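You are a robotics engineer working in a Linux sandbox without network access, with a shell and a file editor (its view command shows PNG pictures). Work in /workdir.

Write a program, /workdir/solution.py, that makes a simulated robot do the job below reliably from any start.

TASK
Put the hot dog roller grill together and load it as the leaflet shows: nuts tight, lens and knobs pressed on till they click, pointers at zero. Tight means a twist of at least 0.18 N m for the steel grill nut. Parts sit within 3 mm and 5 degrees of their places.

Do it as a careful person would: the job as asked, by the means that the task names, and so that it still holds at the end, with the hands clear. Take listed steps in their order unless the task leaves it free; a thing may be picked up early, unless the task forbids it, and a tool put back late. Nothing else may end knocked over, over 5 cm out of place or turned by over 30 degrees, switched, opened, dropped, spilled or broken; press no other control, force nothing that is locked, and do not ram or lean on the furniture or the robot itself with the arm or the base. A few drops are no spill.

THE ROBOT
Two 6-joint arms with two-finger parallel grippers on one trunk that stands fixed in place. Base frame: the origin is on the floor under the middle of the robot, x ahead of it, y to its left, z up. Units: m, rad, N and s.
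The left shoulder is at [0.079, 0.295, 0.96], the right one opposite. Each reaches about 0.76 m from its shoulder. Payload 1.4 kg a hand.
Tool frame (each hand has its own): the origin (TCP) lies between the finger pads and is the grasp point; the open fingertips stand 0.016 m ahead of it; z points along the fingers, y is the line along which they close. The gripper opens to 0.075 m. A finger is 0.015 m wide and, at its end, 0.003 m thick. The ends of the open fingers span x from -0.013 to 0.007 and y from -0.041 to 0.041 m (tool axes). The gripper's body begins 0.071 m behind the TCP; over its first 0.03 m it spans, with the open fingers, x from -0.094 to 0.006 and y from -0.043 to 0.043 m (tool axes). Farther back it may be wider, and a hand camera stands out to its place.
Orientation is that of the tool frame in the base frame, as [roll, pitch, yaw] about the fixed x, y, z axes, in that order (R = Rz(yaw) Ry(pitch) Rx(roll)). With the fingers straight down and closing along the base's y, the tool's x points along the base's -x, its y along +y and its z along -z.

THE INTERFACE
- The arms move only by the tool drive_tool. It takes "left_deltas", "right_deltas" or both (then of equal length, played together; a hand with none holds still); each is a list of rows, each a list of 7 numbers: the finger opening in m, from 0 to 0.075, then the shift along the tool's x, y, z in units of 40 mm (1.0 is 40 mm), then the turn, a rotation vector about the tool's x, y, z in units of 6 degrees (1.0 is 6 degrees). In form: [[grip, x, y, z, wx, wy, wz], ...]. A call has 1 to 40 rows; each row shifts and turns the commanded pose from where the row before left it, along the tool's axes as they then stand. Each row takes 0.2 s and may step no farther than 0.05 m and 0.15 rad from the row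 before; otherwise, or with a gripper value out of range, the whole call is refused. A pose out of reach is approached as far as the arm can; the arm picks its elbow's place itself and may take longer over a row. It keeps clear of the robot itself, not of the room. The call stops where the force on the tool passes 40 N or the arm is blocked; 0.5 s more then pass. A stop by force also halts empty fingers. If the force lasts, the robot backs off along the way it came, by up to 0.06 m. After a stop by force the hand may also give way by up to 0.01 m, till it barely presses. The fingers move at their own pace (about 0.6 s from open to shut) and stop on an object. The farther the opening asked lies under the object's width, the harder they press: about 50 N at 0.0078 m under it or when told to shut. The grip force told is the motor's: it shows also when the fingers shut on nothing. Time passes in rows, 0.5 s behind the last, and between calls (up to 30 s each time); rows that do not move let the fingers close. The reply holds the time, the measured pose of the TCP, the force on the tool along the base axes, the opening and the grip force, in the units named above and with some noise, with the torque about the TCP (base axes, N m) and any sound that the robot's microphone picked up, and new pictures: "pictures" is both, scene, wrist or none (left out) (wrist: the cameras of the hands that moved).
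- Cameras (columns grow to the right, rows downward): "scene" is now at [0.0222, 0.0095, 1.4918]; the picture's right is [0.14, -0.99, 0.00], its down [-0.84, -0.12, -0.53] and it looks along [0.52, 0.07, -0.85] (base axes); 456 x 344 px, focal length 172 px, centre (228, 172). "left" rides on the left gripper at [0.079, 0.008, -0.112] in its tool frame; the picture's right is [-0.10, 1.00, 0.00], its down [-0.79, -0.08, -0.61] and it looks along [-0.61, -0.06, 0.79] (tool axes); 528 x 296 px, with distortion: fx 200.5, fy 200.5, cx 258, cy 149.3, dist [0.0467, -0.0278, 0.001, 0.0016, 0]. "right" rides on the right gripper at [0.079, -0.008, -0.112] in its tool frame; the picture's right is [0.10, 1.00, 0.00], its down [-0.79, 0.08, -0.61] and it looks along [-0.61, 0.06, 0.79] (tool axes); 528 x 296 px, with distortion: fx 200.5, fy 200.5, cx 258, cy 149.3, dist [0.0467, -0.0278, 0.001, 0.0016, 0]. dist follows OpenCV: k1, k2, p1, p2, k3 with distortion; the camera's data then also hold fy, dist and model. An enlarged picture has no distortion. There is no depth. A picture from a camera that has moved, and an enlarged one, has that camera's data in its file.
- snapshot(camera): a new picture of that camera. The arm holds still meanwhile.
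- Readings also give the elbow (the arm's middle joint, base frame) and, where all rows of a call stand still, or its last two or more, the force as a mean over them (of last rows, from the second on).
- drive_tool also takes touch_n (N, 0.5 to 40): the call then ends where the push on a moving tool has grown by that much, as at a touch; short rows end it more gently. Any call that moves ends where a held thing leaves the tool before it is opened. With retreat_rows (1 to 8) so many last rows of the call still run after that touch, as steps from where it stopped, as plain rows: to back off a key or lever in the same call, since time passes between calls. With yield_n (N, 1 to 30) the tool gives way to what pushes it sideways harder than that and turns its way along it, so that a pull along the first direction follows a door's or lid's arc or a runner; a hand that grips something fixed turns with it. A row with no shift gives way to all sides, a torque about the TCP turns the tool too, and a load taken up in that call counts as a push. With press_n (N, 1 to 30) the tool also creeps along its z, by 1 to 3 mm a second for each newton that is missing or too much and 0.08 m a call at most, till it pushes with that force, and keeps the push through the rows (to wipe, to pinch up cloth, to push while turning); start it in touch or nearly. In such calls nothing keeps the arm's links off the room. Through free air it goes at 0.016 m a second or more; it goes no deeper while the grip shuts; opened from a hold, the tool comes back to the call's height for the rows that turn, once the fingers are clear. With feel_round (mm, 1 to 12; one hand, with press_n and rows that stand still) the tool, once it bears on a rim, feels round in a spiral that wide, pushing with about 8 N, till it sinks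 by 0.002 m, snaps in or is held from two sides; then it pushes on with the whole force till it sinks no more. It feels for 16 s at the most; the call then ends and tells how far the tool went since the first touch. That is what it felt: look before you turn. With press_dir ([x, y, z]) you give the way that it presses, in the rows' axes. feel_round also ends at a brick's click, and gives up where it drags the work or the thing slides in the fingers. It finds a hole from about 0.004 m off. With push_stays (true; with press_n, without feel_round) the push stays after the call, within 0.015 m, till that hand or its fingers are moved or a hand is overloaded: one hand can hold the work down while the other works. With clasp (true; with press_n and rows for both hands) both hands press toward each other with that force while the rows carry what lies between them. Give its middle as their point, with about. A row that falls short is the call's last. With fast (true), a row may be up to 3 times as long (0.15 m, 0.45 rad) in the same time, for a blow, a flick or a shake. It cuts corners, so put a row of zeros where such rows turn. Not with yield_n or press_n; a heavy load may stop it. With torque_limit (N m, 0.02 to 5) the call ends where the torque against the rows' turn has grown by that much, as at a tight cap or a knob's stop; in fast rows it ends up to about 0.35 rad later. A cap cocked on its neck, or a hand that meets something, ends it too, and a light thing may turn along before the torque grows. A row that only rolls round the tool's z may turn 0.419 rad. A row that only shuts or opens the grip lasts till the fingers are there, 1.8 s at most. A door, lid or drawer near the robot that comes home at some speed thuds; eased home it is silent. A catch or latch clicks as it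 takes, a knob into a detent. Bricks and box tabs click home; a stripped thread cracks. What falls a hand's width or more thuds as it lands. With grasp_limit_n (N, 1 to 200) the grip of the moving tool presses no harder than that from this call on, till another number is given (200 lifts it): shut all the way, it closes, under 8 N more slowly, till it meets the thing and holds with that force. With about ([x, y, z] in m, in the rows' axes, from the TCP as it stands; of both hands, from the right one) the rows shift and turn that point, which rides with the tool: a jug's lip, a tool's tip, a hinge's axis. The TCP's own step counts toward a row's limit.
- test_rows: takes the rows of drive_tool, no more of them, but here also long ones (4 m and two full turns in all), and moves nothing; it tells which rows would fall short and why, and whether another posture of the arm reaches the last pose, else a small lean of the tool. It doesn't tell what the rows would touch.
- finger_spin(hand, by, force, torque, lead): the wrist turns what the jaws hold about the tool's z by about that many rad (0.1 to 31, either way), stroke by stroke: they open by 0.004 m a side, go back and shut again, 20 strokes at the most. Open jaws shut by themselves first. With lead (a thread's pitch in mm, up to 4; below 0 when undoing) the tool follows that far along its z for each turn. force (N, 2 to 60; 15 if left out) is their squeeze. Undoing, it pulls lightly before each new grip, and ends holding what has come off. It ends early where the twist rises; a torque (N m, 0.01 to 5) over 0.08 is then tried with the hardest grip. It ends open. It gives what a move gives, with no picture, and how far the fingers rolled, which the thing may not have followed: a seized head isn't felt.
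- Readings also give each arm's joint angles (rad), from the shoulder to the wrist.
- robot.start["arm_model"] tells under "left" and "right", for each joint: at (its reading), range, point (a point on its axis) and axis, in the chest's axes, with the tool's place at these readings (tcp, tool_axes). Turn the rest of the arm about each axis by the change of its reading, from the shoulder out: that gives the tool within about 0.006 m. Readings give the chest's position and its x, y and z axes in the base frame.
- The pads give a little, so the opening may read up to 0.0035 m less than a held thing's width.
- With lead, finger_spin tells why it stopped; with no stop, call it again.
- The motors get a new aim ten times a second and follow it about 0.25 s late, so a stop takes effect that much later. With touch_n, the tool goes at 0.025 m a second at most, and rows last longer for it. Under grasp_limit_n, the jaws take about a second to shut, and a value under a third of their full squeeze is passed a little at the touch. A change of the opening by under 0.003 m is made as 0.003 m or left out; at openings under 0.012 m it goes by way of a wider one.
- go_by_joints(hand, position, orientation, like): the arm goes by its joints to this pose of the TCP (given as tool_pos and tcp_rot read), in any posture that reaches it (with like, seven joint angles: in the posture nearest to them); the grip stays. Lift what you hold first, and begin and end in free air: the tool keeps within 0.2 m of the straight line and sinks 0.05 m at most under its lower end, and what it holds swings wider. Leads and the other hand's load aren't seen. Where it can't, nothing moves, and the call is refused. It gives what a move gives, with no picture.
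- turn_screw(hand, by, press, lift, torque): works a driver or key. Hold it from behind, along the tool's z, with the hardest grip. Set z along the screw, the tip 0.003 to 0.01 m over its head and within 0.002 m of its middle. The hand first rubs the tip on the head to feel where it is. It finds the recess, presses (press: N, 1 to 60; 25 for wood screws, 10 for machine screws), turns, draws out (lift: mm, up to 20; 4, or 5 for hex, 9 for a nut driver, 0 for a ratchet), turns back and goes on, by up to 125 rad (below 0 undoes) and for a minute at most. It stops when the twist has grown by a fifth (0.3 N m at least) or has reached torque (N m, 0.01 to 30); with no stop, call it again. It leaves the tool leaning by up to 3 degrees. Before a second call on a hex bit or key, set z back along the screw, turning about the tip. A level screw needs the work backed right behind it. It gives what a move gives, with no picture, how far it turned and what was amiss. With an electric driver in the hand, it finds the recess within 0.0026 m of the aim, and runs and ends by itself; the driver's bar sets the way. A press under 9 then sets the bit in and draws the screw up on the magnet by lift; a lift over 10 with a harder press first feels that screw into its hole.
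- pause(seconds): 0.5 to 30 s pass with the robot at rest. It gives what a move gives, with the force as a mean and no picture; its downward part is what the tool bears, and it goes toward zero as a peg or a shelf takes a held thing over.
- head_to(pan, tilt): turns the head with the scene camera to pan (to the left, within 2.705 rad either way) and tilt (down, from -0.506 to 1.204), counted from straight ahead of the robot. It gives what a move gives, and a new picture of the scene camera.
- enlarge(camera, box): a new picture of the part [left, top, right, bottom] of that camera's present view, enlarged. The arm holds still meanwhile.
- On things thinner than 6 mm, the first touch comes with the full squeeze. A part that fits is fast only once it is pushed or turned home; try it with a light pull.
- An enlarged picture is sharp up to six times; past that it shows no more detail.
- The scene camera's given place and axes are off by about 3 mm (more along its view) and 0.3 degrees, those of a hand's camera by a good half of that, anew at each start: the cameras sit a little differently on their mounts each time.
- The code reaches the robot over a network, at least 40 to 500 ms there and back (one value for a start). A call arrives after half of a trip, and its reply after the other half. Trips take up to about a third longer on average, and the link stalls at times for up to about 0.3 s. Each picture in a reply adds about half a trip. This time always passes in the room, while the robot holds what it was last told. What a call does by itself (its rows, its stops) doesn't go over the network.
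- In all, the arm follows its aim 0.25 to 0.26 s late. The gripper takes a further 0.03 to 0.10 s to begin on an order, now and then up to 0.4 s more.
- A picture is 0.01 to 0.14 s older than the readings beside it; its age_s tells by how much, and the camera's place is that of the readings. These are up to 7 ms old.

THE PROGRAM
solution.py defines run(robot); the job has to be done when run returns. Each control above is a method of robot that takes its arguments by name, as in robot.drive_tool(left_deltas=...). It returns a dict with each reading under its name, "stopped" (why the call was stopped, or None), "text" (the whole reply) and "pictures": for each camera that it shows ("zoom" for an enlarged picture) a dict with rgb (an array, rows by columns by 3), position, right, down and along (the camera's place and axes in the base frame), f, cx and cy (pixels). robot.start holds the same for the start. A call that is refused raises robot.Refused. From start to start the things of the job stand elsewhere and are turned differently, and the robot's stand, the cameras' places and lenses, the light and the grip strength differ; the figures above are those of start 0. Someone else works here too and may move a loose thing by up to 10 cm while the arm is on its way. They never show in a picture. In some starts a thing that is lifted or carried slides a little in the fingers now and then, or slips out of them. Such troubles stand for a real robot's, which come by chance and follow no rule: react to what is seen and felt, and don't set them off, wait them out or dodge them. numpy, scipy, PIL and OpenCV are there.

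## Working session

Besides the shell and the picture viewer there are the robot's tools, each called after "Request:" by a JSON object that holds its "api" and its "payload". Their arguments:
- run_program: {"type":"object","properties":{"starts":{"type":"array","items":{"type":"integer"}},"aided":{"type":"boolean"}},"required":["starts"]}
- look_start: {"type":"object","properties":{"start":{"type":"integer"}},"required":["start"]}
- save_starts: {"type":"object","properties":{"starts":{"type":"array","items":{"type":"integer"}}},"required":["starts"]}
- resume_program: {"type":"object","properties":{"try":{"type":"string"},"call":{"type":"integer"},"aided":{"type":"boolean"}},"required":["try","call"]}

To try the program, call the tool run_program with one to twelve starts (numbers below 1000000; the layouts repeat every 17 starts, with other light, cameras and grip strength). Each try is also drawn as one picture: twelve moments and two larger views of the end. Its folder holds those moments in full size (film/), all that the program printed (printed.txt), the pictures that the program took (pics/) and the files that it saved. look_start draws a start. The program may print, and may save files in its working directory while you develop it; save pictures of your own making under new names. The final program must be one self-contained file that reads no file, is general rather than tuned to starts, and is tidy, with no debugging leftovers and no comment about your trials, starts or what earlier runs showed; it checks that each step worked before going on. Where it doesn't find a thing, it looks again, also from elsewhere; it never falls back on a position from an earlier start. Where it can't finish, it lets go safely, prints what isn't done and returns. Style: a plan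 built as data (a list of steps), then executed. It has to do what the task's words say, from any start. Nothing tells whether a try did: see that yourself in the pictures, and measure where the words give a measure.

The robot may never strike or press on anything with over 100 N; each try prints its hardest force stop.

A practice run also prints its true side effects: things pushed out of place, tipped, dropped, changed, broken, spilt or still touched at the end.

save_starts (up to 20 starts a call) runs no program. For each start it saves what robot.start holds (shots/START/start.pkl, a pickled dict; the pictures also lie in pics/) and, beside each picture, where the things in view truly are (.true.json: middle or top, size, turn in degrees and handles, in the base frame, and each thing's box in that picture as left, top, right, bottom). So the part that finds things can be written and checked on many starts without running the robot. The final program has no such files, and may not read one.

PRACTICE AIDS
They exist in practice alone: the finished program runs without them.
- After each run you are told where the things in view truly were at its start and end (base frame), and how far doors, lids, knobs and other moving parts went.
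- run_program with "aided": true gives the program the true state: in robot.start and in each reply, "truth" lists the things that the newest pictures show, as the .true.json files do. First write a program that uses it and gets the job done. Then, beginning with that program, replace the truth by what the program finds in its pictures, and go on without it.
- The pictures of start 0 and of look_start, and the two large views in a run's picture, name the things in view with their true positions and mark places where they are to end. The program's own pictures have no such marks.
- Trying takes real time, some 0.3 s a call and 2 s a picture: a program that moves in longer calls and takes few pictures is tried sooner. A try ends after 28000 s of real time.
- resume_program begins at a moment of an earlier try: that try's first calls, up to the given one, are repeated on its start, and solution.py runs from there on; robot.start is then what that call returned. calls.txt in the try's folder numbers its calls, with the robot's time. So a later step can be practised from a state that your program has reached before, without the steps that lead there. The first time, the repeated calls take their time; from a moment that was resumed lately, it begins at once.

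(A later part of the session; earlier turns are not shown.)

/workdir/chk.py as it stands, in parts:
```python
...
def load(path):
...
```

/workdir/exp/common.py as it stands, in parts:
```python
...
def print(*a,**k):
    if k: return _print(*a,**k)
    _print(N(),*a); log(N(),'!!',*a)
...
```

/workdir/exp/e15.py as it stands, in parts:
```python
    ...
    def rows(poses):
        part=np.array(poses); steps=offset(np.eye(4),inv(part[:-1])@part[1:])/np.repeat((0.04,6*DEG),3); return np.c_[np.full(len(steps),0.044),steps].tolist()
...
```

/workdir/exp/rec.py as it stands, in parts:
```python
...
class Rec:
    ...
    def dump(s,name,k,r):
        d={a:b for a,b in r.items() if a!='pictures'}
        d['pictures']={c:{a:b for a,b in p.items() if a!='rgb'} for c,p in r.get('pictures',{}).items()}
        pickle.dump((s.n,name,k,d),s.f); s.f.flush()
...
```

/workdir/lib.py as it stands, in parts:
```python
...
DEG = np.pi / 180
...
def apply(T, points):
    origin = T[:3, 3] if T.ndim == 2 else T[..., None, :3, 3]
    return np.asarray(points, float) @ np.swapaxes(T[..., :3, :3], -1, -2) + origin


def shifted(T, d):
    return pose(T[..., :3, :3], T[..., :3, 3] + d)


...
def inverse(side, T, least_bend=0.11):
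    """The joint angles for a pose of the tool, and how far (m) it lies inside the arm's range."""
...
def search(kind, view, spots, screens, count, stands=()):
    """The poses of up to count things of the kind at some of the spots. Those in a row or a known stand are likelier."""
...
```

```bash
cd /workdir; cat > t2.py <<'E'
from chk import *
import re
P=pickle.load(open('runs/025_start49/probe.pkl','rb')); rows=[]
for y,z,t,yaw,poses,text in P:
    m=re.search(r'\(row (\d+): (.*?); short by ([\d.]+)',text)
    if not m: continue
    i=int(m.group(1))-1; T=shifted(poses[i],(float(m.group(3)),0,0)); q=inverse('right',T)[0]
    cam=apply(T,(0.079,-0.008,-0.112))
    rows.append((y,z,t,yaw,i,'body' in m.group(2),T))
    if 'body' in m.group(2) and i>0: print(f'{y:5.2f} {z:.2f} {t:3d} {yaw:3d} tcp x {T[0,3]*1e3:.0f} cam',(cam*1e3).round(),'q3 %.0f'%(q[2]/DEG))
print(len(P),len(rows),set(re.search(r'\(row \d+: (.*?);',p[-1]).group(1)[:50] for p in P if '(row' in p[-1]))
pickle.dump(rows,open('/tmp/rows.pkl','wb'))
E
python3 t2.py
```

```text
-0.45 0.76  10   0 tcp x 273 cam [ 182. -415.  857.] q3 137
-0.45 0.76 -15   0 tcp x 146 cam [ 100. -437.  889.] q3 137
-0.45 0.76  30   0 tcp x 306 cam [ 191. -403.  817.] q3 151
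-0.45 0.76  10  50 tcp x 206 cam [ 121. -497.  857.] q3 150
-0.45 0.76  10 -50 tcp x 212 cam [ 180. -358.  857.] q3 148
-0.45 0.83  10   0 tcp x 158 cam [  67. -415.  927.] q3 149
-0.45 0.83 -15   0 tcp x 159 cam [ 113. -437.  959.] q3 131
-0.45 0.83  30   0 tcp x 217 cam [ 102. -403.  887.] q3 159
-0.45 0.83  10  50 tcp x 196 cam [ 111. -497.  927.] q3 144
-0.45 0.83  10 -50 tcp x 158 cam [ 126. -358.  927.] q3 149
-0.45 0.90  10 -50 tcp x 143 cam [ 111. -358.  997.] q3 139
-0.36 0.76  10   0 tcp x 277 cam [ 180. -348.  857.] q3 146
-0.36 0.76 -15   0 tcp x 173 cam [ 125. -358.  889.] q3 146
-0.36 0.76  30   0 tcp x 313 cam [ 190. -343.  817.] q3 158
-0.36 0.76  10  50 tcp x 255 cam [ 184. -427.  857.] q3 151
-0.36 0.76  10 -50 tcp x 233 cam [ 180. -278.  857.] q3 155
-0.36 0.83  10   0 tcp x 229 cam [ 132. -348.  927.] q3 149
-0.36 0.83 -15   0 tcp x 183 cam [ 135. -358.  959.] q3 139
-0.36 0.83  30   0 tcp x 250 cam [ 127. -343.  887.] q3 162
-0.36 0.83  10  50 tcp x 206 cam [ 135. -427.  927.] q3 153
-0.36 0.83  10 -50 tcp x 214 cam [ 161. -278.  927.] q3 152
-0.36 0.90  10   0 tcp x 220 cam [ 123. -348.  997.] q3 139
-0.36 0.90 -15   0 tcp x 140 cam [  92. -358. 1029.] q3 138
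-0.36 0.90  30   0 tcp x 270 cam [ 147. -343.  957.] q3 147
-0.36 0.90  10  50 tcp x 179 cam [ 108. -427.  997.] q3 144
-0.36 0.90  10 -50 tcp x 166 cam [ 113. -278.  997.] q3 146
-0.30 0.76  10   0 tcp x 281 cam [ 184. -308.  857.] q3 147
-0.30 0.76 -15   0 tcp x 166 cam [ 119. -308.  889.] q3 150
-0.30 0.76  30   0 tcp x 314 cam [ 190. -308.  817.] q3 159
-0.30 0.76  10  50 tcp x 239 cam [ 183. -380.  857.] q3 156
-0.30 0.76  10 -50 tcp x 250 cam [ 181. -231.  857.] q3 154
-0.30 0.83  10   0 tcp x 245 cam [ 148. -308.  927.] q3 148
-0.30 0.83 -15   0 tcp x 195 cam [ 148. -308.  959.] q3 139
-0.30 0.83  30   0 tcp x 254 cam [ 130. -308.  887.] q3 163
-0.30 0.83  10  50 tcp x 211 cam [ 155. -380.  927.] q3 154
-0.30 0.83  10 -50 tcp x 211 cam [ 142. -231.  927.] q3 154
-0.30 0.90  10   0 tcp x 236 cam [ 139. -308.  997.] q3 138
-0.30 0.90 -15   0 tcp x 174 cam [ 127. -308. 1029.] q3 135
-0.30 0.90  30   0 tcp x 279 cam [ 155. -308.  957.] q3 147
-0.30 0.90  10  50 tcp x 182 cam [ 126. -380.  997.] q3 146
-0.30 0.90  10 -50 tcp x 180 cam [ 111. -231.  997.] q3 146
-0.20 0.76  10   0 tcp x 275 cam [ 185. -239.  857.] q3 143
-0.20 0.76 -15   0 tcp x 178 cam [ 136. -223.  889.] q3 140
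-0.20 0.76  30   0 tcp x 306 cam [ 191. -247.  817.] q3 156
-0.20 0.76  10  50 tcp x 228 cam [ 200. -293.  857.] q3 153
-0.20 0.76  10 -50 tcp x 269 cam [ 182. -156.  857.] q3 144
-0.20 0.83  10   0 tcp x 213 cam [ 123. -239.  927.] q3 148
-0.20 0.83 -15   0 tcp x 187 cam [ 145. -223.  959.] q3 134
-0.20 0.83  30   0 tcp x 242 cam [ 127. -247.  887.] q3 161
-0.20 0.83  10  50 tcp x 216 cam [ 188. -293.  927.] q3 148
-0.20 0.83  10 -50 tcp x 200 cam [ 113. -156.  927.] q3 150
-0.20 0.90  10   0 tcp x 190 cam [ 100. -239.  997.] q3 140
-0.20 0.90  30   0 tcp x 255 cam [ 140. -247.  957.] q3 147
-0.20 0.90  10  50 tcp x 151 cam [ 123. -293.  997.] q3 144
-0.20 0.90  10 -50 tcp x 150 cam [  63. -156.  997.] q3 144
-0.10 0.76  10   0 tcp x 262 cam [ 183. -158.  857.] q3 131
-0.10 0.76 -15   0 tcp x 190 cam [ 154. -132.  889.] q3 118
-0.10 0.76  30   0 tcp x 292 cam [ 190. -172.  817.] q3 146
-0.10 0.76  10  50 tcp x 228 cam [ 222. -197.  857.] q3 137
-0.10 0.76  10 -50 tcp x 275 cam [180. -77. 857.] q3 129
-0.10 0.83  10   0 tcp x 200 cam [ 121. -158.  927.] q3 135
-0.10 0.83 -15   0 tcp x 195 cam [ 159. -132.  959.] q3 114
-0.10 0.83  30   0 tcp x 212 cam [ 110. -172.  887.] q3 152
-0.10 0.83  10  50 tcp x 217 cam [ 211. -197.  927.] q3 133
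-0.10 0.83  10 -50 tcp x 191 cam [ 96. -77. 927.] q3 137
 0.00 0.76  10   0 tcp x 253 cam [183. -68. 857.] q3 111
 0.00 0.76 -15   0 tcp x 198 cam [167. -36. 889.] q3 90
 0.00 0.76  30   0 tcp x 280 cam [189. -85. 817.] q3 130
 0.00 0.76  10  50 tcp x 227 cam [234. -97. 857.] q3 115
 0.00 0.76  10 -50 tcp x 276 cam [179.  10. 857.] q3 108
 0.00 0.83  10   0 tcp x 205 cam [135. -68. 927.] q3 113
 0.00 0.83  30   0 tcp x 217 cam [126. -85. 887.] q3 132
 0.00 0.83  10  50 tcp x 216 cam [223. -97. 927.] q3 112
 0.00 0.83  10 -50 tcp x 183 cam [ 86.  10. 927.] q3 116
90 76 {'joint 4 at its end (1 is at the shoulder)', "the arm would meet the robot's body"}
```

```bash
cd /workdir && wc -l src/* && cat mk.sh mklib.sh && cat src/j_job.py
```

```text
   107 src/a_geom.py
   128 src/b_shape.py
   177 src/c_kit.py
   218 src/d_vision.py
    78 src/e_kinematics.py
   181 src/f_kinds.py
   245 src/g_arm.py
    74 src/h_head.py
   388 src/i_scene.py
   600 src/j_job.py
    40 src/k_plan.py
    43 src/kin0.py
  2279 total
sh mklib.sh; cat lib.py exp/rec.py exp/common.py exp/$1.py > solution.py; python3 -c "import ast;ast.parse(open('solution.py').read())"
cat src/[a-y]_*.py > lib.py
# ---------------------------------------------------------------- looking for things with the head

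class Lookout:
    """Builds the scene from the head's pictures, and keeps it up to date."""

    def __init__(self, robot):
        self.robot, self.head, self.scene = robot, Head(robot), None
        self.arms = [Arm(robot, side) for side in SIDES]

    def travel(self, arm, q):
        """Swing an arm to the given joint angles, with the other one out of its way."""
        for other in self.arms:
            if other is not arm and not other.held and min(norm(other.q - PARKED), norm(other.q - RAISED)) > 0.2:
                other.swing(route(self.scene, other, PARKED), 0.035)
        arm.swing(route(self.scene, arm, q), 0.025 if arm.held else 0.035)

    def bulk(self):
        """The parts of the robot, as screens for the head's views."""
        return [(shape, np.eye(4), 0.008) for shape in (CHEST, *[arm.shape() for arm in self.arms])]

    def head_screens(self):
        placed = [(thing.kind.shape, thing.T) for thing in self.scene.things if thing.placed]
        return [(shape, T, 0.002) for shape, T in self.scene.solids()[:2] + placed] + self.bulk()

    def clear_view(self, points):
        """Take the arms out of the head's way."""
        for arm in self.arms:
            postures = arm.q, PARKED, RAISED
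            hidden = [arm_shape(arm.side, q).hides(self.head.wide.camera[:3, 3], points, 0.01).mean() for q in postures]
            best = np.argmin(np.add(hidden, (0, 0.01, 0.02)))
            if best:
                self.travel(arm, postures[best])

    def panorama(self):
        self.clear_view(self.scene.spots()[::37])
        return stitch(self.head.tiles(self.scene.leaflet), self.scene.leaflet, (-0.42, 0.24), (-0.6, 0.6))

    def survey(self):
        """Find the grill and all the parts."""
        for arm in self.arms:
            arm.swing([PARKED], 0.035)
        grill = self.head.find_grill()
        self.scene = Scene(grill, self.head.find_leaflet(grill))
        view, screens = self.panorama(), self.head_screens()
        for kind in KINDS:
            for T in search(kind, view, self.scene.spots(), screens, kind.count):
                self.scene.things.append(Thing(kind, T, resting(kind, T, 2.5, 1.5)))
                self.scene.fixtures += [(kind.stand, level(T, T[2, 3]))] if kind.stand else []

    def sight(self, kind, view, spots, screens):
        """Add to the scene a thing of the kind that a view shows at one of the spots. Returns it, or None."""
        stands = self.scene.stands(kind)
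        for T in search(kind, view, spots, screens, 1, stands):
            thing = Thing(kind, T, resting(kind, T, 3, 2))
            if stands and not any(in_row(T, place) for place in stands):
                ray = T[:3, 3] - view.camera[:3, 3]
                lower = ray * (kind.lying() - kind.rest * MM) / ray[2]
                thing.T = shifted(T, lower * (self.scene.room(thing, shifted(T, lower)[None], MM)[0] > 0))
                thing.doubt += spread((0, 0, 2), (0, 2, 0), T)
                thing.doubt[:3, :3] += 0.3 * np.outer(lower, lower)
            self.scene.things.append(thing)
            return thing
        return None

    def find_again(self, thing):
        """Look for a thing near where it was, and return it. If it isn't there, it is lost until a wider search."""
        scene, middle = self.scene, level(thing.T, TABLE_Z)[:3, 3]
        self.clear_view(padded(middle, 0.1))
        scene.things.remove(thing)
        scene.mistakes += [thing.T] * (thing.misses > 2)
        spots = scene.spots()
        found = self.sight(thing.kind, self.head.view(padded(middle, 0.2)), spots[norm(spots - middle) < 0.15],
                           self.head_screens())
        if found and norm(offset(thing.T, found.T)[:2]) < 0.008:
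            found.misses = thing.misses
        return found

    def overview(self):
        """The head's view of the grill, with its camera set right by the grill's edges."""
        grill = self.scene.grill
        view = self.head.view(padded(apply(grill, np.concatenate(GRILL.corners)), 0.01))
        view.screens = self.bulk()
        parts = [(thing.kind.shape, thing.T, MM) for thing in self.scene.things if thing.placed]
        fit = locate(GRILL, grill, spread(2, 0.3), [view], parts, enough=0.45)
        if fit.share < 0.25 and fit.count > 60:
            raise Trouble("the grill isn't where it was")
        view.camera = grill @ inv(fit.T) @ view.camera
        return view

    def follow_grill(self):
        """Find the grill again, if it has been moved."""
        grill = self.scene.grill
        for _ in range(2):
            with suppress(Trouble):
                return self.overview()
            self.clear_view(padded(grill[:3, 3], 0.15))
        view = self.head.view(padded(grill[:3, 3], 0.25))
        fit = locate(GRILL, grill, spread((50, 50, 0.5), (0.1, 0.1, 8)), [view], self.bulk(), samples=12000)
        if fit.share > 0.35:
            self.scene.move_grill(level(fit.T, TABLE_Z))


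# ---------------------------------------------------------------- handling things

class Hands(Lookout):
    """Takes things up and puts them down, guided by the hands' cameras."""

    # Where to aim at each try to seat a part: mm along and across the camera's view.
    SEEKING = (0, 0), (0, 0), (1.2, 0), (-1.2, 0), (0, 1.2), (0, -1.2), (2.4, 0), (-2.4, 0)

    def __init__(self, robot):
        super().__init__(robot)
        self.thing = None  # the one that is being fetched or carried

    def travel_to(self, arm, tool):
        self.travel(arm, arm.solve(tool)[0])

    def hover(self, arm, target, tilt, roll, far):
        """Point the open hand at a target from about so far, tilted away from the shoulder and rolled (degrees)."""
        toward = np.arctan2(*(target - shoulder(arm.side))[1::-1])
        more, back = grid(np.arange(0, 31, 5), np.arange(0, 0.3, 0.03))
        tools = (at(*target) @ turn(EZ, toward) @ FINGERS_DOWN @ turn(EY, -(tilt + more) * DEG)
                 @ turn(EZ, roll * DEG) @ at(z=-far - back))
        q, room = arm.solve(tools)
        able = (room > 0.01) & (self.scene.clearance(arm, q, 0.075, 0.05) > 0.045)
        if able.any():
            arm.opening = 0.075
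            self.travel(arm, q[np.where(able, more / 200 + back, np.inf).argmin()])

    # -- looking with the hands

    def screens(self, arm, but=()):
        """All that may hide something from a hand's camera, except for the given things and shapes."""
        near = [(hand_shape(arm.width), arm.tool())] + ([(arm.held.kind.shape, arm.load())] if arm.held else [])
        return ([(shape, T, 2 * MM) for shape, T in near if shape not in but]
                + [(shape, T, 0.5 * MM) for shape, T in self.scene.solids([arm.held, *but]) if shape not in but])

    def see_grill(self, arm, view, **search):
        """Correct an arm by the grill's edges. Where many should show but don't fit, its errors are sought anew."""
        grill, screens, known = self.scene.grill, self.screens(arm, [GRILL]), arm.P.copy()
        plain = len(view.visible(GRILL, grill, screens)[0]) > 150
        fit = arm.observe(GRILL, lambda x: grill, [view], spread(0.1, 0.03), screens, 0.35 + 0.08 * plain, **search)
        if plain and not fit:
            self.overview()
            arm.P[arm.BASE, arm.BASE] += spread(8, 0.8)
            fit = arm.observe(GRILL, lambda x: grill, [view], spread(0.1, 0.03), screens, 0.5, samples=5000)
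            arm.P = arm.P if fit else known
        return fit

    def calibrate(self, arm):
        """Learn where the hand's camera sits, and how the arm's readings differ from its true pose."""
        if arm.calibrated:
            return
        target, fits = apply(self.scene.grill, (-0.02, 0, 0.05)), []
        for stance in ((25, 0, 0.22), (40, 60, 0.15), (25, -60, 0.15)):
            self.hover(arm, target, *stance)
            if not any(fits):
                view = arm.view(apply(arm.tool(), finger_points(arm.width)[:70]), 2)
                arm.observe(finger_outlines(arm.width), arm.tool, [view], spread(0.3, 0.2))
                self.see_grill(arm, arm.view(padded(target, 0.25)), samples=5000)
            fits.append(self.see_grill(arm, arm.view(apply(self.scene.grill, np.concatenate(GRILL.corners)))))
        if not any(fits):
            raise Trouble(f"the {arm.side} hand's camera doesn't make out the grill")
        arm.calibrated = True

    def see_thing(self, arm, thing):
        kind = thing.kind
        view = arm.view(padded(apply(thing.T, kind.shape.surface()), 0.012))
        fit = arm.observe(kind.shape, lambda x: thing.T, [view], thing.doubt, self.screens(arm, [thing]),
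                          kind.plain - 0.05 * thing.misses)
        if not fit:
            thing.misses += 1
            raise Trouble(f"the {kind.name} isn't where it was")
        thing.T = fit.T @ pointing(kind, view, fit.T)

    def see_held(self, arm, view=None):
        """Look how the load sits in the fingers, where it may have slid."""
        kind = arm.held.kind
        view = view or arm.view(padded(apply(arm.load(), kind.shape.surface()), 0.008))
        screens = [screen for screen in self.screens(arm) if screen[0] is not kind.shape]
        for slide in (1, 2.5, 7):
            arm.P[arm.GRIP, arm.GRIP] += spread((2, 0, 2), (0, 2.5 if kind.period else 1.5, 0)) * slide ** 2
            if arm.observe(kind.shape, arm.load, [view], spread(0.05, 0.03), screens, kind.plain, enough=0.9):
                arm.grip = arm.grip @ pointing(kind, view, arm.load())
                return
        arm.set_grip(arm.in_hand(), spread(2, 2))
        raise Trouble(f"the {kind.name} doesn't show in the fingers as it should")

    def see_from_above(self, arm):
        """Let the head tell where the load is along its length, which the hand's camera sees end on."""
        along = np.r_[0.0015 * arm.in_hand()[:3, 0], 0, 0, 0]
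        arm.P[arm.GRIP, arm.GRIP] += np.outer(along, along)
        arm.observe(arm.held.kind.shape, arm.load, [self.overview()], spread(0.6, 0.4), riding=False, enough=1)

    def aim_at(self, arm, goal):
        """Look at the load and at the grill around its goal."""
        view = arm.view(padded(apply(np.array([arm.load(), goal]), arm.held.kind.shape.surface()), 0.025))
        self.see_held(arm, view)
        self.see_grill(arm, view)

    def find(self, kind):
        """The loose things of a kind. If none is known, the head searches the table, and then the hands do."""
        scene = self.scene
        if not scene.loose(kind):
            self.sight(kind, self.panorama(), scene.spots(), self.head_screens())
        y, x = grid((0.12, -0.12, 0.36, -0.36), (-0.25, -0.02))
        stands = [T[:3, 3] for T in scene.stands(kind)[:1]]
        for target in [*stands, *apply(scene.leaflet, np.c_[x, y, 0 * x])]:
            if not scene.loose(kind):
                arm = min(self.arms, key=lambda arm: norm(target - shoulder(arm.side)))
                self.calibrate(arm)
                self.hover(arm, target, 15, 0, 0.25)
                view, spots = arm.view(padded(target, 0.18)), scene.spots()
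                self.sight(kind, view, spots[view.holds(view.project(spots), 20)], self.screens(arm))
        if not scene.loose(kind):
            raise Trouble(f"no {kind.name} is to be seen")
        return scene.loose(kind)

    # -- getting hold of a thing

    def fetch(self, kind, home):
        """Get a thing of the kind into a hand that can put it at home. Returns that arm."""
        for done in range(10):
            plan = plan_fetch(self.scene, self.arms, self.find(kind), home, 2 * done)
            if not plan:
                self.thing = self.scene.loose(kind)[0]
                self.thing.misses += 2
                break
            arms = [plan.first.arm, plan.second.arm] if isinstance(plan, Relay) else [plan.arm]
            if all(arm.calibrated for arm in arms):
                with suppress(Replan):
                    {Grasp: self.pick, Relay: self.relay, Pull: self.pull}[type(plan)](plan)
            for arm in arms:
                self.calibrate(arm)
            if arms[-1].held:
                return arms[-1]
        raise Trouble(f"no hand gets hold of the {kind.name}")

    def approach(self, arm, thing, tool, opening):
        """Bring the hand over a pose on a thing and look. Returns that pose as the thing truly lies."""
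        self.thing, on_thing, arm.opening = thing, inv(thing.T) @ tool, opening
        self.travel_to(arm, arm.above(tool, 0.045))
        self.see_thing(arm, thing)
        change, tool = offset(tool, thing.T @ on_thing), thing.T @ on_thing
        spoilt = norm(change[:3]) > 0.015 or norm(change[3:]) > 15 * DEG or arm.solve(tool)[1] < 3 * MM
        if spoilt and not any(other.held for other in self.arms):
            raise Replan(f"the {thing.kind.name} lies otherwise")
        return tool

    def pull(self, pull):
        arm, thing = pull.arm, pull.thing
        start, before = self.approach(arm, thing, pull.start, 0), thing.T
        arm.settle(arm.above(start, 0.016), 1.5, 3, 2, 3)
        arm.settle(start, 2.5, 2, 3, 2)
        for share in (0.33, 0.67, 1):
            miss = arm.move(shifted(start, share * pull.way), 0.005, push=-pull.push * EZ)
            arm.correct(miss * (1, 1, 1, 0, 0, 0), 0.5)
        arm.move(shifted(start, pull.way), 0.005)
        arm.relax()
        arm.move(shifted(arm.tool(), 0.03 * EZ - 0.004 * unit(pull.way)))
        thing.T = pull.end
        found = self.find_again(thing)
        if found and norm(offset(before, found.T)[:3]) < norm(offset(before, pull.end)[:3]) / 4:
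            self.scene.vain_pulls.append(start)

    def take_hold(self, grasp):
        """Shut the fingers on a thing where it lies."""
        arm, thing, kind = grasp.arm, grasp.thing, grasp.thing.kind
        opening = self.scene.opening_for(arm, arm.solve(grasp.tool)[0], thing) if thing.astray else thing.opening() * MM
        tool = self.approach(arm, thing, grasp.tool, opening)
        arm.correct(arm.move(arm.above(tool, 0.02)))
        for higher in np.add((0, 2.5), thing.astray * kind.shallower) * MM:
            arm.settle(shifted(tool, higher * EZ), 1.5, 1.2, 1.0, 3 if thing.astray else 5)
            miss = offset(np.eye(4), inv(tool) @ arm.tool()) * (1, 0, 1, 0, 1, 0)
            if norm(miss[:3]) > 0.006 + higher:
                raise Trouble(f"the fingers don't get down to the {kind.name}")
            arm.jaws(0, grasp_limit_n=kind.squeeze)
< truncated lines 294-306 >
...ld(grasp)
        if giver:
            self.release(giver)
            self.travel(giver, PARKED)
        arm.lead, height = np.zeros(6), 0.035 + thing.astray * thing.kind.entry * MM / 2
        arm.move(arm.above(arm.tool(), height), 0.008)
        thing.astray = thing.fast = False
        self.see_held(arm)

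    def relay(self, relay):
        giver, thing = relay.first.arm, relay.first.thing
        self.pick(relay.first)
        if not relay.in_air:
            return self.set_down(giver, relay.tool @ inv(relay.first.hold))
        self.travel_to(giver, relay.tool)
        self.see_held(giver)
        thing.doubt = spread(3, 1.5)
        with self.scene.supposing(thing, giver.load(), giver.shape()):
            grasp = plan_grasp(self.scene, thing, relay.second)
            if not grasp:
                raise Trouble(f"the other hand can't take the {thing.kind.name} over")
            self.pick(grasp, giver)

    # -- putting it down

    def goal_for(self, arm, home):
        """Among the load's poses at home that look alike, the best for the arm; None if it reaches none."""
        tool, cost = rate_drops(self.scene, arm, arm.held, home, inv(arm.in_hand())[None], least=1, brushing=20)
        return nearest_twin(arm.held.kind, home, tool[0] @ arm.in_hand()) if np.isfinite(cost[0]) else None

    def set_down(self, arm, place):
        def over(height):
            return arm.above(place @ inv(arm.in_hand()), height * MM)

        thing = arm.held
        self.travel_to(arm, over(35))
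        with suppress(Trouble):
            self.see_held(arm)
        arm.settle(over(24), 1.5, 3, 1.5, 2)
        self.lower(arm, over, 22, 0)
        self.release(arm)
        thing.T = level(thing.T, place[2, 3])
        thing.doubt = resting(thing.kind, thing.T, 3, 2)

    def lay_aside(self, arm, for_good=False):
        """Put the load back where it lay, or else on a free place nearby."""
        thing = arm.held
        places = [thing.T] if thing.T[2, 3] < TABLE_Z + 0.03 else []
        if for_good or not thing.kind.stand:
            free = self.scene.places(thing, arm.load()[:, 3])
            places += list(free[np.argsort(norm(offset(arm.load(), free) * np.repeat((1, 0.05), 3)))[:800:4]])
        for place in places:
            goal = self.goal_for(arm, place)
            if goal is not None:
                return self.set_down(arm, goal)

    def seat(self, arm, home):
        """Bring the load over its home and let it down there."""
        thing, kind, goal = arm.held, arm.held.kind, self.goal_for(arm, home)
        if goal is None:
            raise Trouble(f"the {kind.name} can't be brought to its place as it is held")
        ahead = unit((goal @ inv(arm.in_hand()))[:3, 0] * (1, 1, 0))

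        def over(height):
            aside = np.dot(self.SEEKING[thing.blocks % len(self.SEEKING)], [ahead, np.cross(EZ, ahead)])
            aside -= kind.unguided * (aside @ goal[:3, 0]) * goal[:3, 0]
            return shifted(goal, (aside + height * EZ) * MM) @ inv(arm.in_hand())

        self.travel_to(arm, over(kind.entry + 24))
        for _ in range(3):
            self.aim_at(arm, goal)
            arm.correct(arm.move(over(kind.entry + 11)), 0.8)
            arm.settle(over(kind.entry + 5), 1.5, 2.5, 0.8, 3)
            self.aim_at(arm, goal)
            if kind.unguided or kind is GUARD:
                self.see_from_above(arm)
            arm.settle(over(kind.entry + 3), 0.7, 2.5, 0.5)
            if norm(offset(arm.tool(), over(0))[:2]) < 2.5 * MM:
                if not kind.entry or self.lower(arm, over, kind.entry, kind.proud):
                    thing.fast = arm.heard_snap()
                    return
                thing.blocks += 1
            arm.move(over(kind.entry + 22), 0.008)
        raise Trouble(f"the {kind.name} doesn't go into its place")

    def lower(self, arm, over, height, floor):
        """Let the load down to the floor height in steps, pushing a little where it lags. False if it is blocked."""
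        push, moment = 0, arm.moment
        while push < 5 and norm(arm.moment - moment) < 0.35:
            goal = max(height - 7, floor)
            miss = arm.move(over(goal), 0.003, push=-push * EZ)
            height, before = goal - miss[2] / MM, height
            if arm.heard_snap() or height < floor + 1.5 and push > arm.held.kind.weight:
                return True
            push += 1.2 * (before - height < 3 or goal == floor)
        return height < floor + 2.5

    def release(self, arm):
        """Open the fingers as far as there is room, and lift the hand off."""
        thing = arm.held
        thing.T, arm.held = arm.load(), None
        with suppress(Trouble):
            arm.relax()
        arm.jaws(self.scene.opening_for(arm, arm.q, thing), grasp_limit_n=200)
        arm.move(arm.above(arm.tool(), 0.035), 0.008)

    # -- seeing whether it sits

    def measure(self, thing, home, views, screens):
        """Find in the views where a thing lies that should be at home. Returns the nudge by which it is off."""
        kind, goal = thing.kind, nearest_twin(thing.kind, home, thing.T)
        seated = spread((1.5, 1.5, 0.7), (0.7, 0.7, 1.5)) if kind.period else spread((0.4, 0.4, 2), (1, 1, 0.01))
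        for doubt in (seated + kind.unguided * spread((2.5, 0, 0), 0, home), spread((12, 12, 5), 5)):
            fit, thing.doubt = locate(kind.shape, goal, doubt, views, screens, enough=1), doubt
            if fit.share > kind.plain - 0.05 and fit.count > 10:
                thing.T = fit.T @ pointing(kind, views[0], fit.T)
                return offset(goal, thing.T)
        raise Trouble(f"the {kind.name} isn't at its place")

    def check(self, arm, thing, home):
        """Look with the hand and the head whether a thing sits at home."""
        view = arm.view(padded(apply(home, thing.kind.shape.surface()), 0.03))
        self.see_grill(arm, view)
        miss = self.measure(thing, home, [view, self.overview()], self.screens(arm, [thing]))
        far, askew = norm(miss[:3]) / MM, norm(miss[3:]) / DEG
        if far > (4 if thing.kind is NUT else 2.8) or askew > 4.2:
            raise Trouble(f"the {thing.kind.name} sits {far:.1f} mm and {askew:.1f} degrees off")
        thing.T = nearest_twin(thing.kind, home, thing.T)

    def look_down(self, thing, home):
        """Measure with the head alone, which sees both ends of a long thing."""
        self.clear_view(apply(home, thing.kind.shape.surface()))
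        screens = [(shape, T, 0.5 * MM) for shape, T in self.scene.solids([thing])]
        return self.measure(thing, home, [self.overview()], screens)


# ---------------------------------------------------------------- the steps of the job

class Job(Hands):
    SNAP_PUSHES = 2, 6, 10, 14, 17, 20, 23, 26, 29  # N
    TIGHT = 0.3  # N m over the friction of a free nut; the task asks for 0.18

    def home(self, step):
        return self.scene.grill @ at(*np.multiply(step.place[:3], MM)) @ turn(EZ, step.place[3] * DEG)

    def carry_out(self, step, tries=8):
        """Put a part at the step's place and fasten it, trying again after each mishap."""
        self.thing = None
        for done in range(tries):
            try:
                if not (self.thing and self.thing.placed):
                    self.put(step)
                return getattr(self, step.fasten)(step, self.thing) if step.fasten else None
            except (Trouble, self.robot.Refused) as trouble:
                print(f"{step.name}: {trouble}")
            with suppress(Trouble, self.robot.Refused):
                self.recover(keep_hold=done % 2 == 0)
        raise Trouble("it went wrong too often")

    def put(self, step):
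        """Put a loose part at the step's place."""
        kind, home = step.kind, self.home(step)
        arm = next((arm for arm in self.arms if arm.held), None) or self.fetch(kind, shifted(home, step.drop * MM * EZ))
        thing = arm.held
        self.seat(arm, shifted(home, step.drop * MM * EZ))
        thing.astray = True
        self.release(arm)
        if not kind.unguided:
            self.check(arm, thing, shifted(home, (0 if thing.fast else kind.proud) * MM * EZ))
        thing.placed, thing.astray = True, False

    def centre(self, step, thing):
        """Slide a thing that nothing guides until it sits at home, asking a little less after each slide."""
        kind, home = thing.kind, self.home(step)
        while True:
            thing.placed, thing.astray = False, True
            miss = self.look_down(thing, home)
            slide = miss[:3] * (1, 1, 0) if kind is PAN else miss[:3] @ home[:3, 0] * home[:3, 0]
            thing.placed = norm(miss[:3] - slide) < 3.5 * MM and norm(miss[3:]) < 4.2 * DEG
            thing.T = shifted(nearest_twin(kind, home, thing.T), slide) if thing.placed else thing.T
            if thing.placed and norm(slide) < min(1.6 + 0.3 * thing.slides, 2.8) * MM:
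                thing.astray = False
                return
            thing.slides += 1
            grasp = least(plan_grasp(self.scene, thing, Choice(arm, kind.holds, rate_holds(kind.holds)))
                          for arm in self.arms if arm.calibrated and thing.placed)
            if not grasp or thing.slides % 6 == 0:
                thing.placed = False
                raise Trouble(f"the {kind.name} sits {norm(miss[:3]) / MM:.1f} mm off")
            self.take_hold(grasp)
            grasp.arm.settle(shifted(grasp.arm.tool(), -slide), 0.6, 2.5, 2)
            self.release(grasp.arm)

    def tighten(self, step, nut):
        """Screw a nut down, stroke by stroke, until it holds against the twist that makes it tight."""
        nut.T = shifted(self.home(step), MM * EZ)
        arm, tools = max([(arm, plan_strokes(self.scene, arm, nut)) for arm in self.arms], key=lambda p: len(p[1]))
        if len(tools) < 3:
            raise Trouble("no hand can turn the nut")
        self.calibrate(arm)
        arm.opening = 0.05
        self.travel_to(arm, arm.above(tools[0], 0.03))
        self.see_grill(arm, arm.view(padded(nut.T[:3, 3], 0.07)))
        arm.settle(tools[0], 1.5, 2, 1.5, 3)
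        free, stiff = [0.05], False
        for _ in range(8 * 45 // (len(tools) - 1)):
            if stiff and self.wring(arm, nut, self.TIGHT + np.median(free)):
                self.lift_off(arm, 0.05)
                return self.check(arm, nut, self.home(step))
            stiff = not stiff and not self.stroke(arm, nut, tools, free)
            reached = norm(offset(tools, arm.tool())[:, 3:]).argmin()
            miss = arm.follow(0.05, tools[reached::-1])
            arm.correct(miss, 0.4)
            if norm(miss[:3]) > 0.005:
                arm.settle(tools[0], 2, 3, 2, 3)
        raise Trouble("the nut doesn't get tight")

    def stroke(self, arm, nut, tools, free):
        """Give a nut one stroke with a light grip, and note the twist among the free ones. False if it resists."""
        try:
            miss = arm.follow(0, tools[1:], -1.5 * EZ, grasp_limit_n=24, torque_limit=0.15)
        except Trouble:
            return False
        if not arm.grips(NUT):
            raise Trouble("the fingers missed the nut")
        free.append(arm.twist_about(nut.T[:3, 3]))
        return free[-1] < np.median(free) + 0.1 and norm(miss[:2]) < 0.004

    def wring(self, arm, nut, twist):
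        """Turn a nut on in small steps with the hardest grip. True once it has held against the twist."""
        arm.jaws(0, grasp_limit_n=200)
        if not arm.grips(NUT):
            raise Trouble("the fingers missed the nut")
        arm.relax()
        start, felt = inv(nut.T) @ arm.tool(), []
        for angle in np.arange(1, 30) * 1.2 * DEG:
            arm.move(nut.T @ turn(EZ, -angle) @ start)
            felt.append(arm.twist_about(nut.T[:3, 3]))
            if min(felt[-2:]) > twist - 0.05 and felt[-1] > twist:
                return True
            if len(felt) > 6 and max(felt[-4:]) < twist / 2.5:
                break
        return False

    def press(self, step, thing):
        """Press a part onto its post with the shut fingertips until it snaps, unless it has done so as it went on."""
        if thing.fast:
            return
        home, thing.placed, thing.astray = self.home(step), False, True
        top = apply(home, (0, 0, np.concatenate(thing.kind.shape.corners)[:, 2].max() + thing.kind.proud * MM))
        plan = least(plan_press(self.scene, arm, thing, top) for arm in self.arms)
        if not plan:
            raise Trouble(f"no hand can press the {thing.kind.name} on")
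        arm, tool = plan.arm, plan.tool
        self.calibrate(arm)
        arm.opening = 0
        self.travel_to(arm, arm.above(tool, 0.025))
        self.see_grill(arm, arm.view(padded(top, 0.07)))
        arm.settle(arm.above(tool, 0.006), 1, 2.5, 1.5, 4)
        arm.sounds = ""
        for push in self.SNAP_PUSHES:
            miss = arm.move(tool, 0.005, push=-push * EZ)
            if arm.heard_snap() or norm(miss[:2]) > 0.008:
                break
        arm.move(tool, 0.012)
        arm.move(arm.above(tool, 0.035))
        if not arm.heard_snap():
            raise Trouble(f"the {thing.kind.name} hasn't clicked")
        self.check(arm, thing, home)
        thing.placed, thing.astray, thing.fast = True, False, True

    # -- after a mishap

    def lift_off(self, arm, opening):
        """Stop pushing, set the fingers and raise the hand."""
        with suppress(Trouble):
            arm.relax()
        arm.jaws(opening, **{"grasp_limit_n": 200} if opening else {})
        arm.move(arm.above(arm.tool(), 0.035), 0.008)

    def recover(self, keep_hold):
        """Take the hands clear of the work, and look for what is no longer where it was."""
        for arm in self.arms:
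            if arm.held:
                with suppress(Trouble):
                    arm.jaws(0)
                if not arm.grips(arm.held.kind):
                    arm.held.T, arm.held = arm.load(), None
            if arm.tool()[2, 3] < TABLE_Z + 0.15:
                around = not arm.held and arm.width > MM
                self.lift_off(arm, max(arm.opening, arm.width + 0.008 * (arm.squeeze > 1)) if around else 0)
        self.follow_grill()
        thing, holding = self.thing, [arm for arm in self.arms if arm.held]
        if holding and not keep_hold:
            self.lay_aside(holding[0])
        elif not holding and thing in self.scene.things and not thing.placed:
            if thing.astray and 0 < thing.misses < 5:
                with suppress(Trouble):
                    return self.look_down(thing, thing.T)
            if thing.misses or not thing.astray:
                self.find_again(thing)

    def withdraw(self):
        """Set down what the hands still hold, and take them clear."""
        for arm in self.arms if self.scene else ():
            with suppress(Trouble, self.robot.Refused):
                if arm.held:
                    self.lay_aside(arm, for_good=True)
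                self.travel(arm, PARKED)
```

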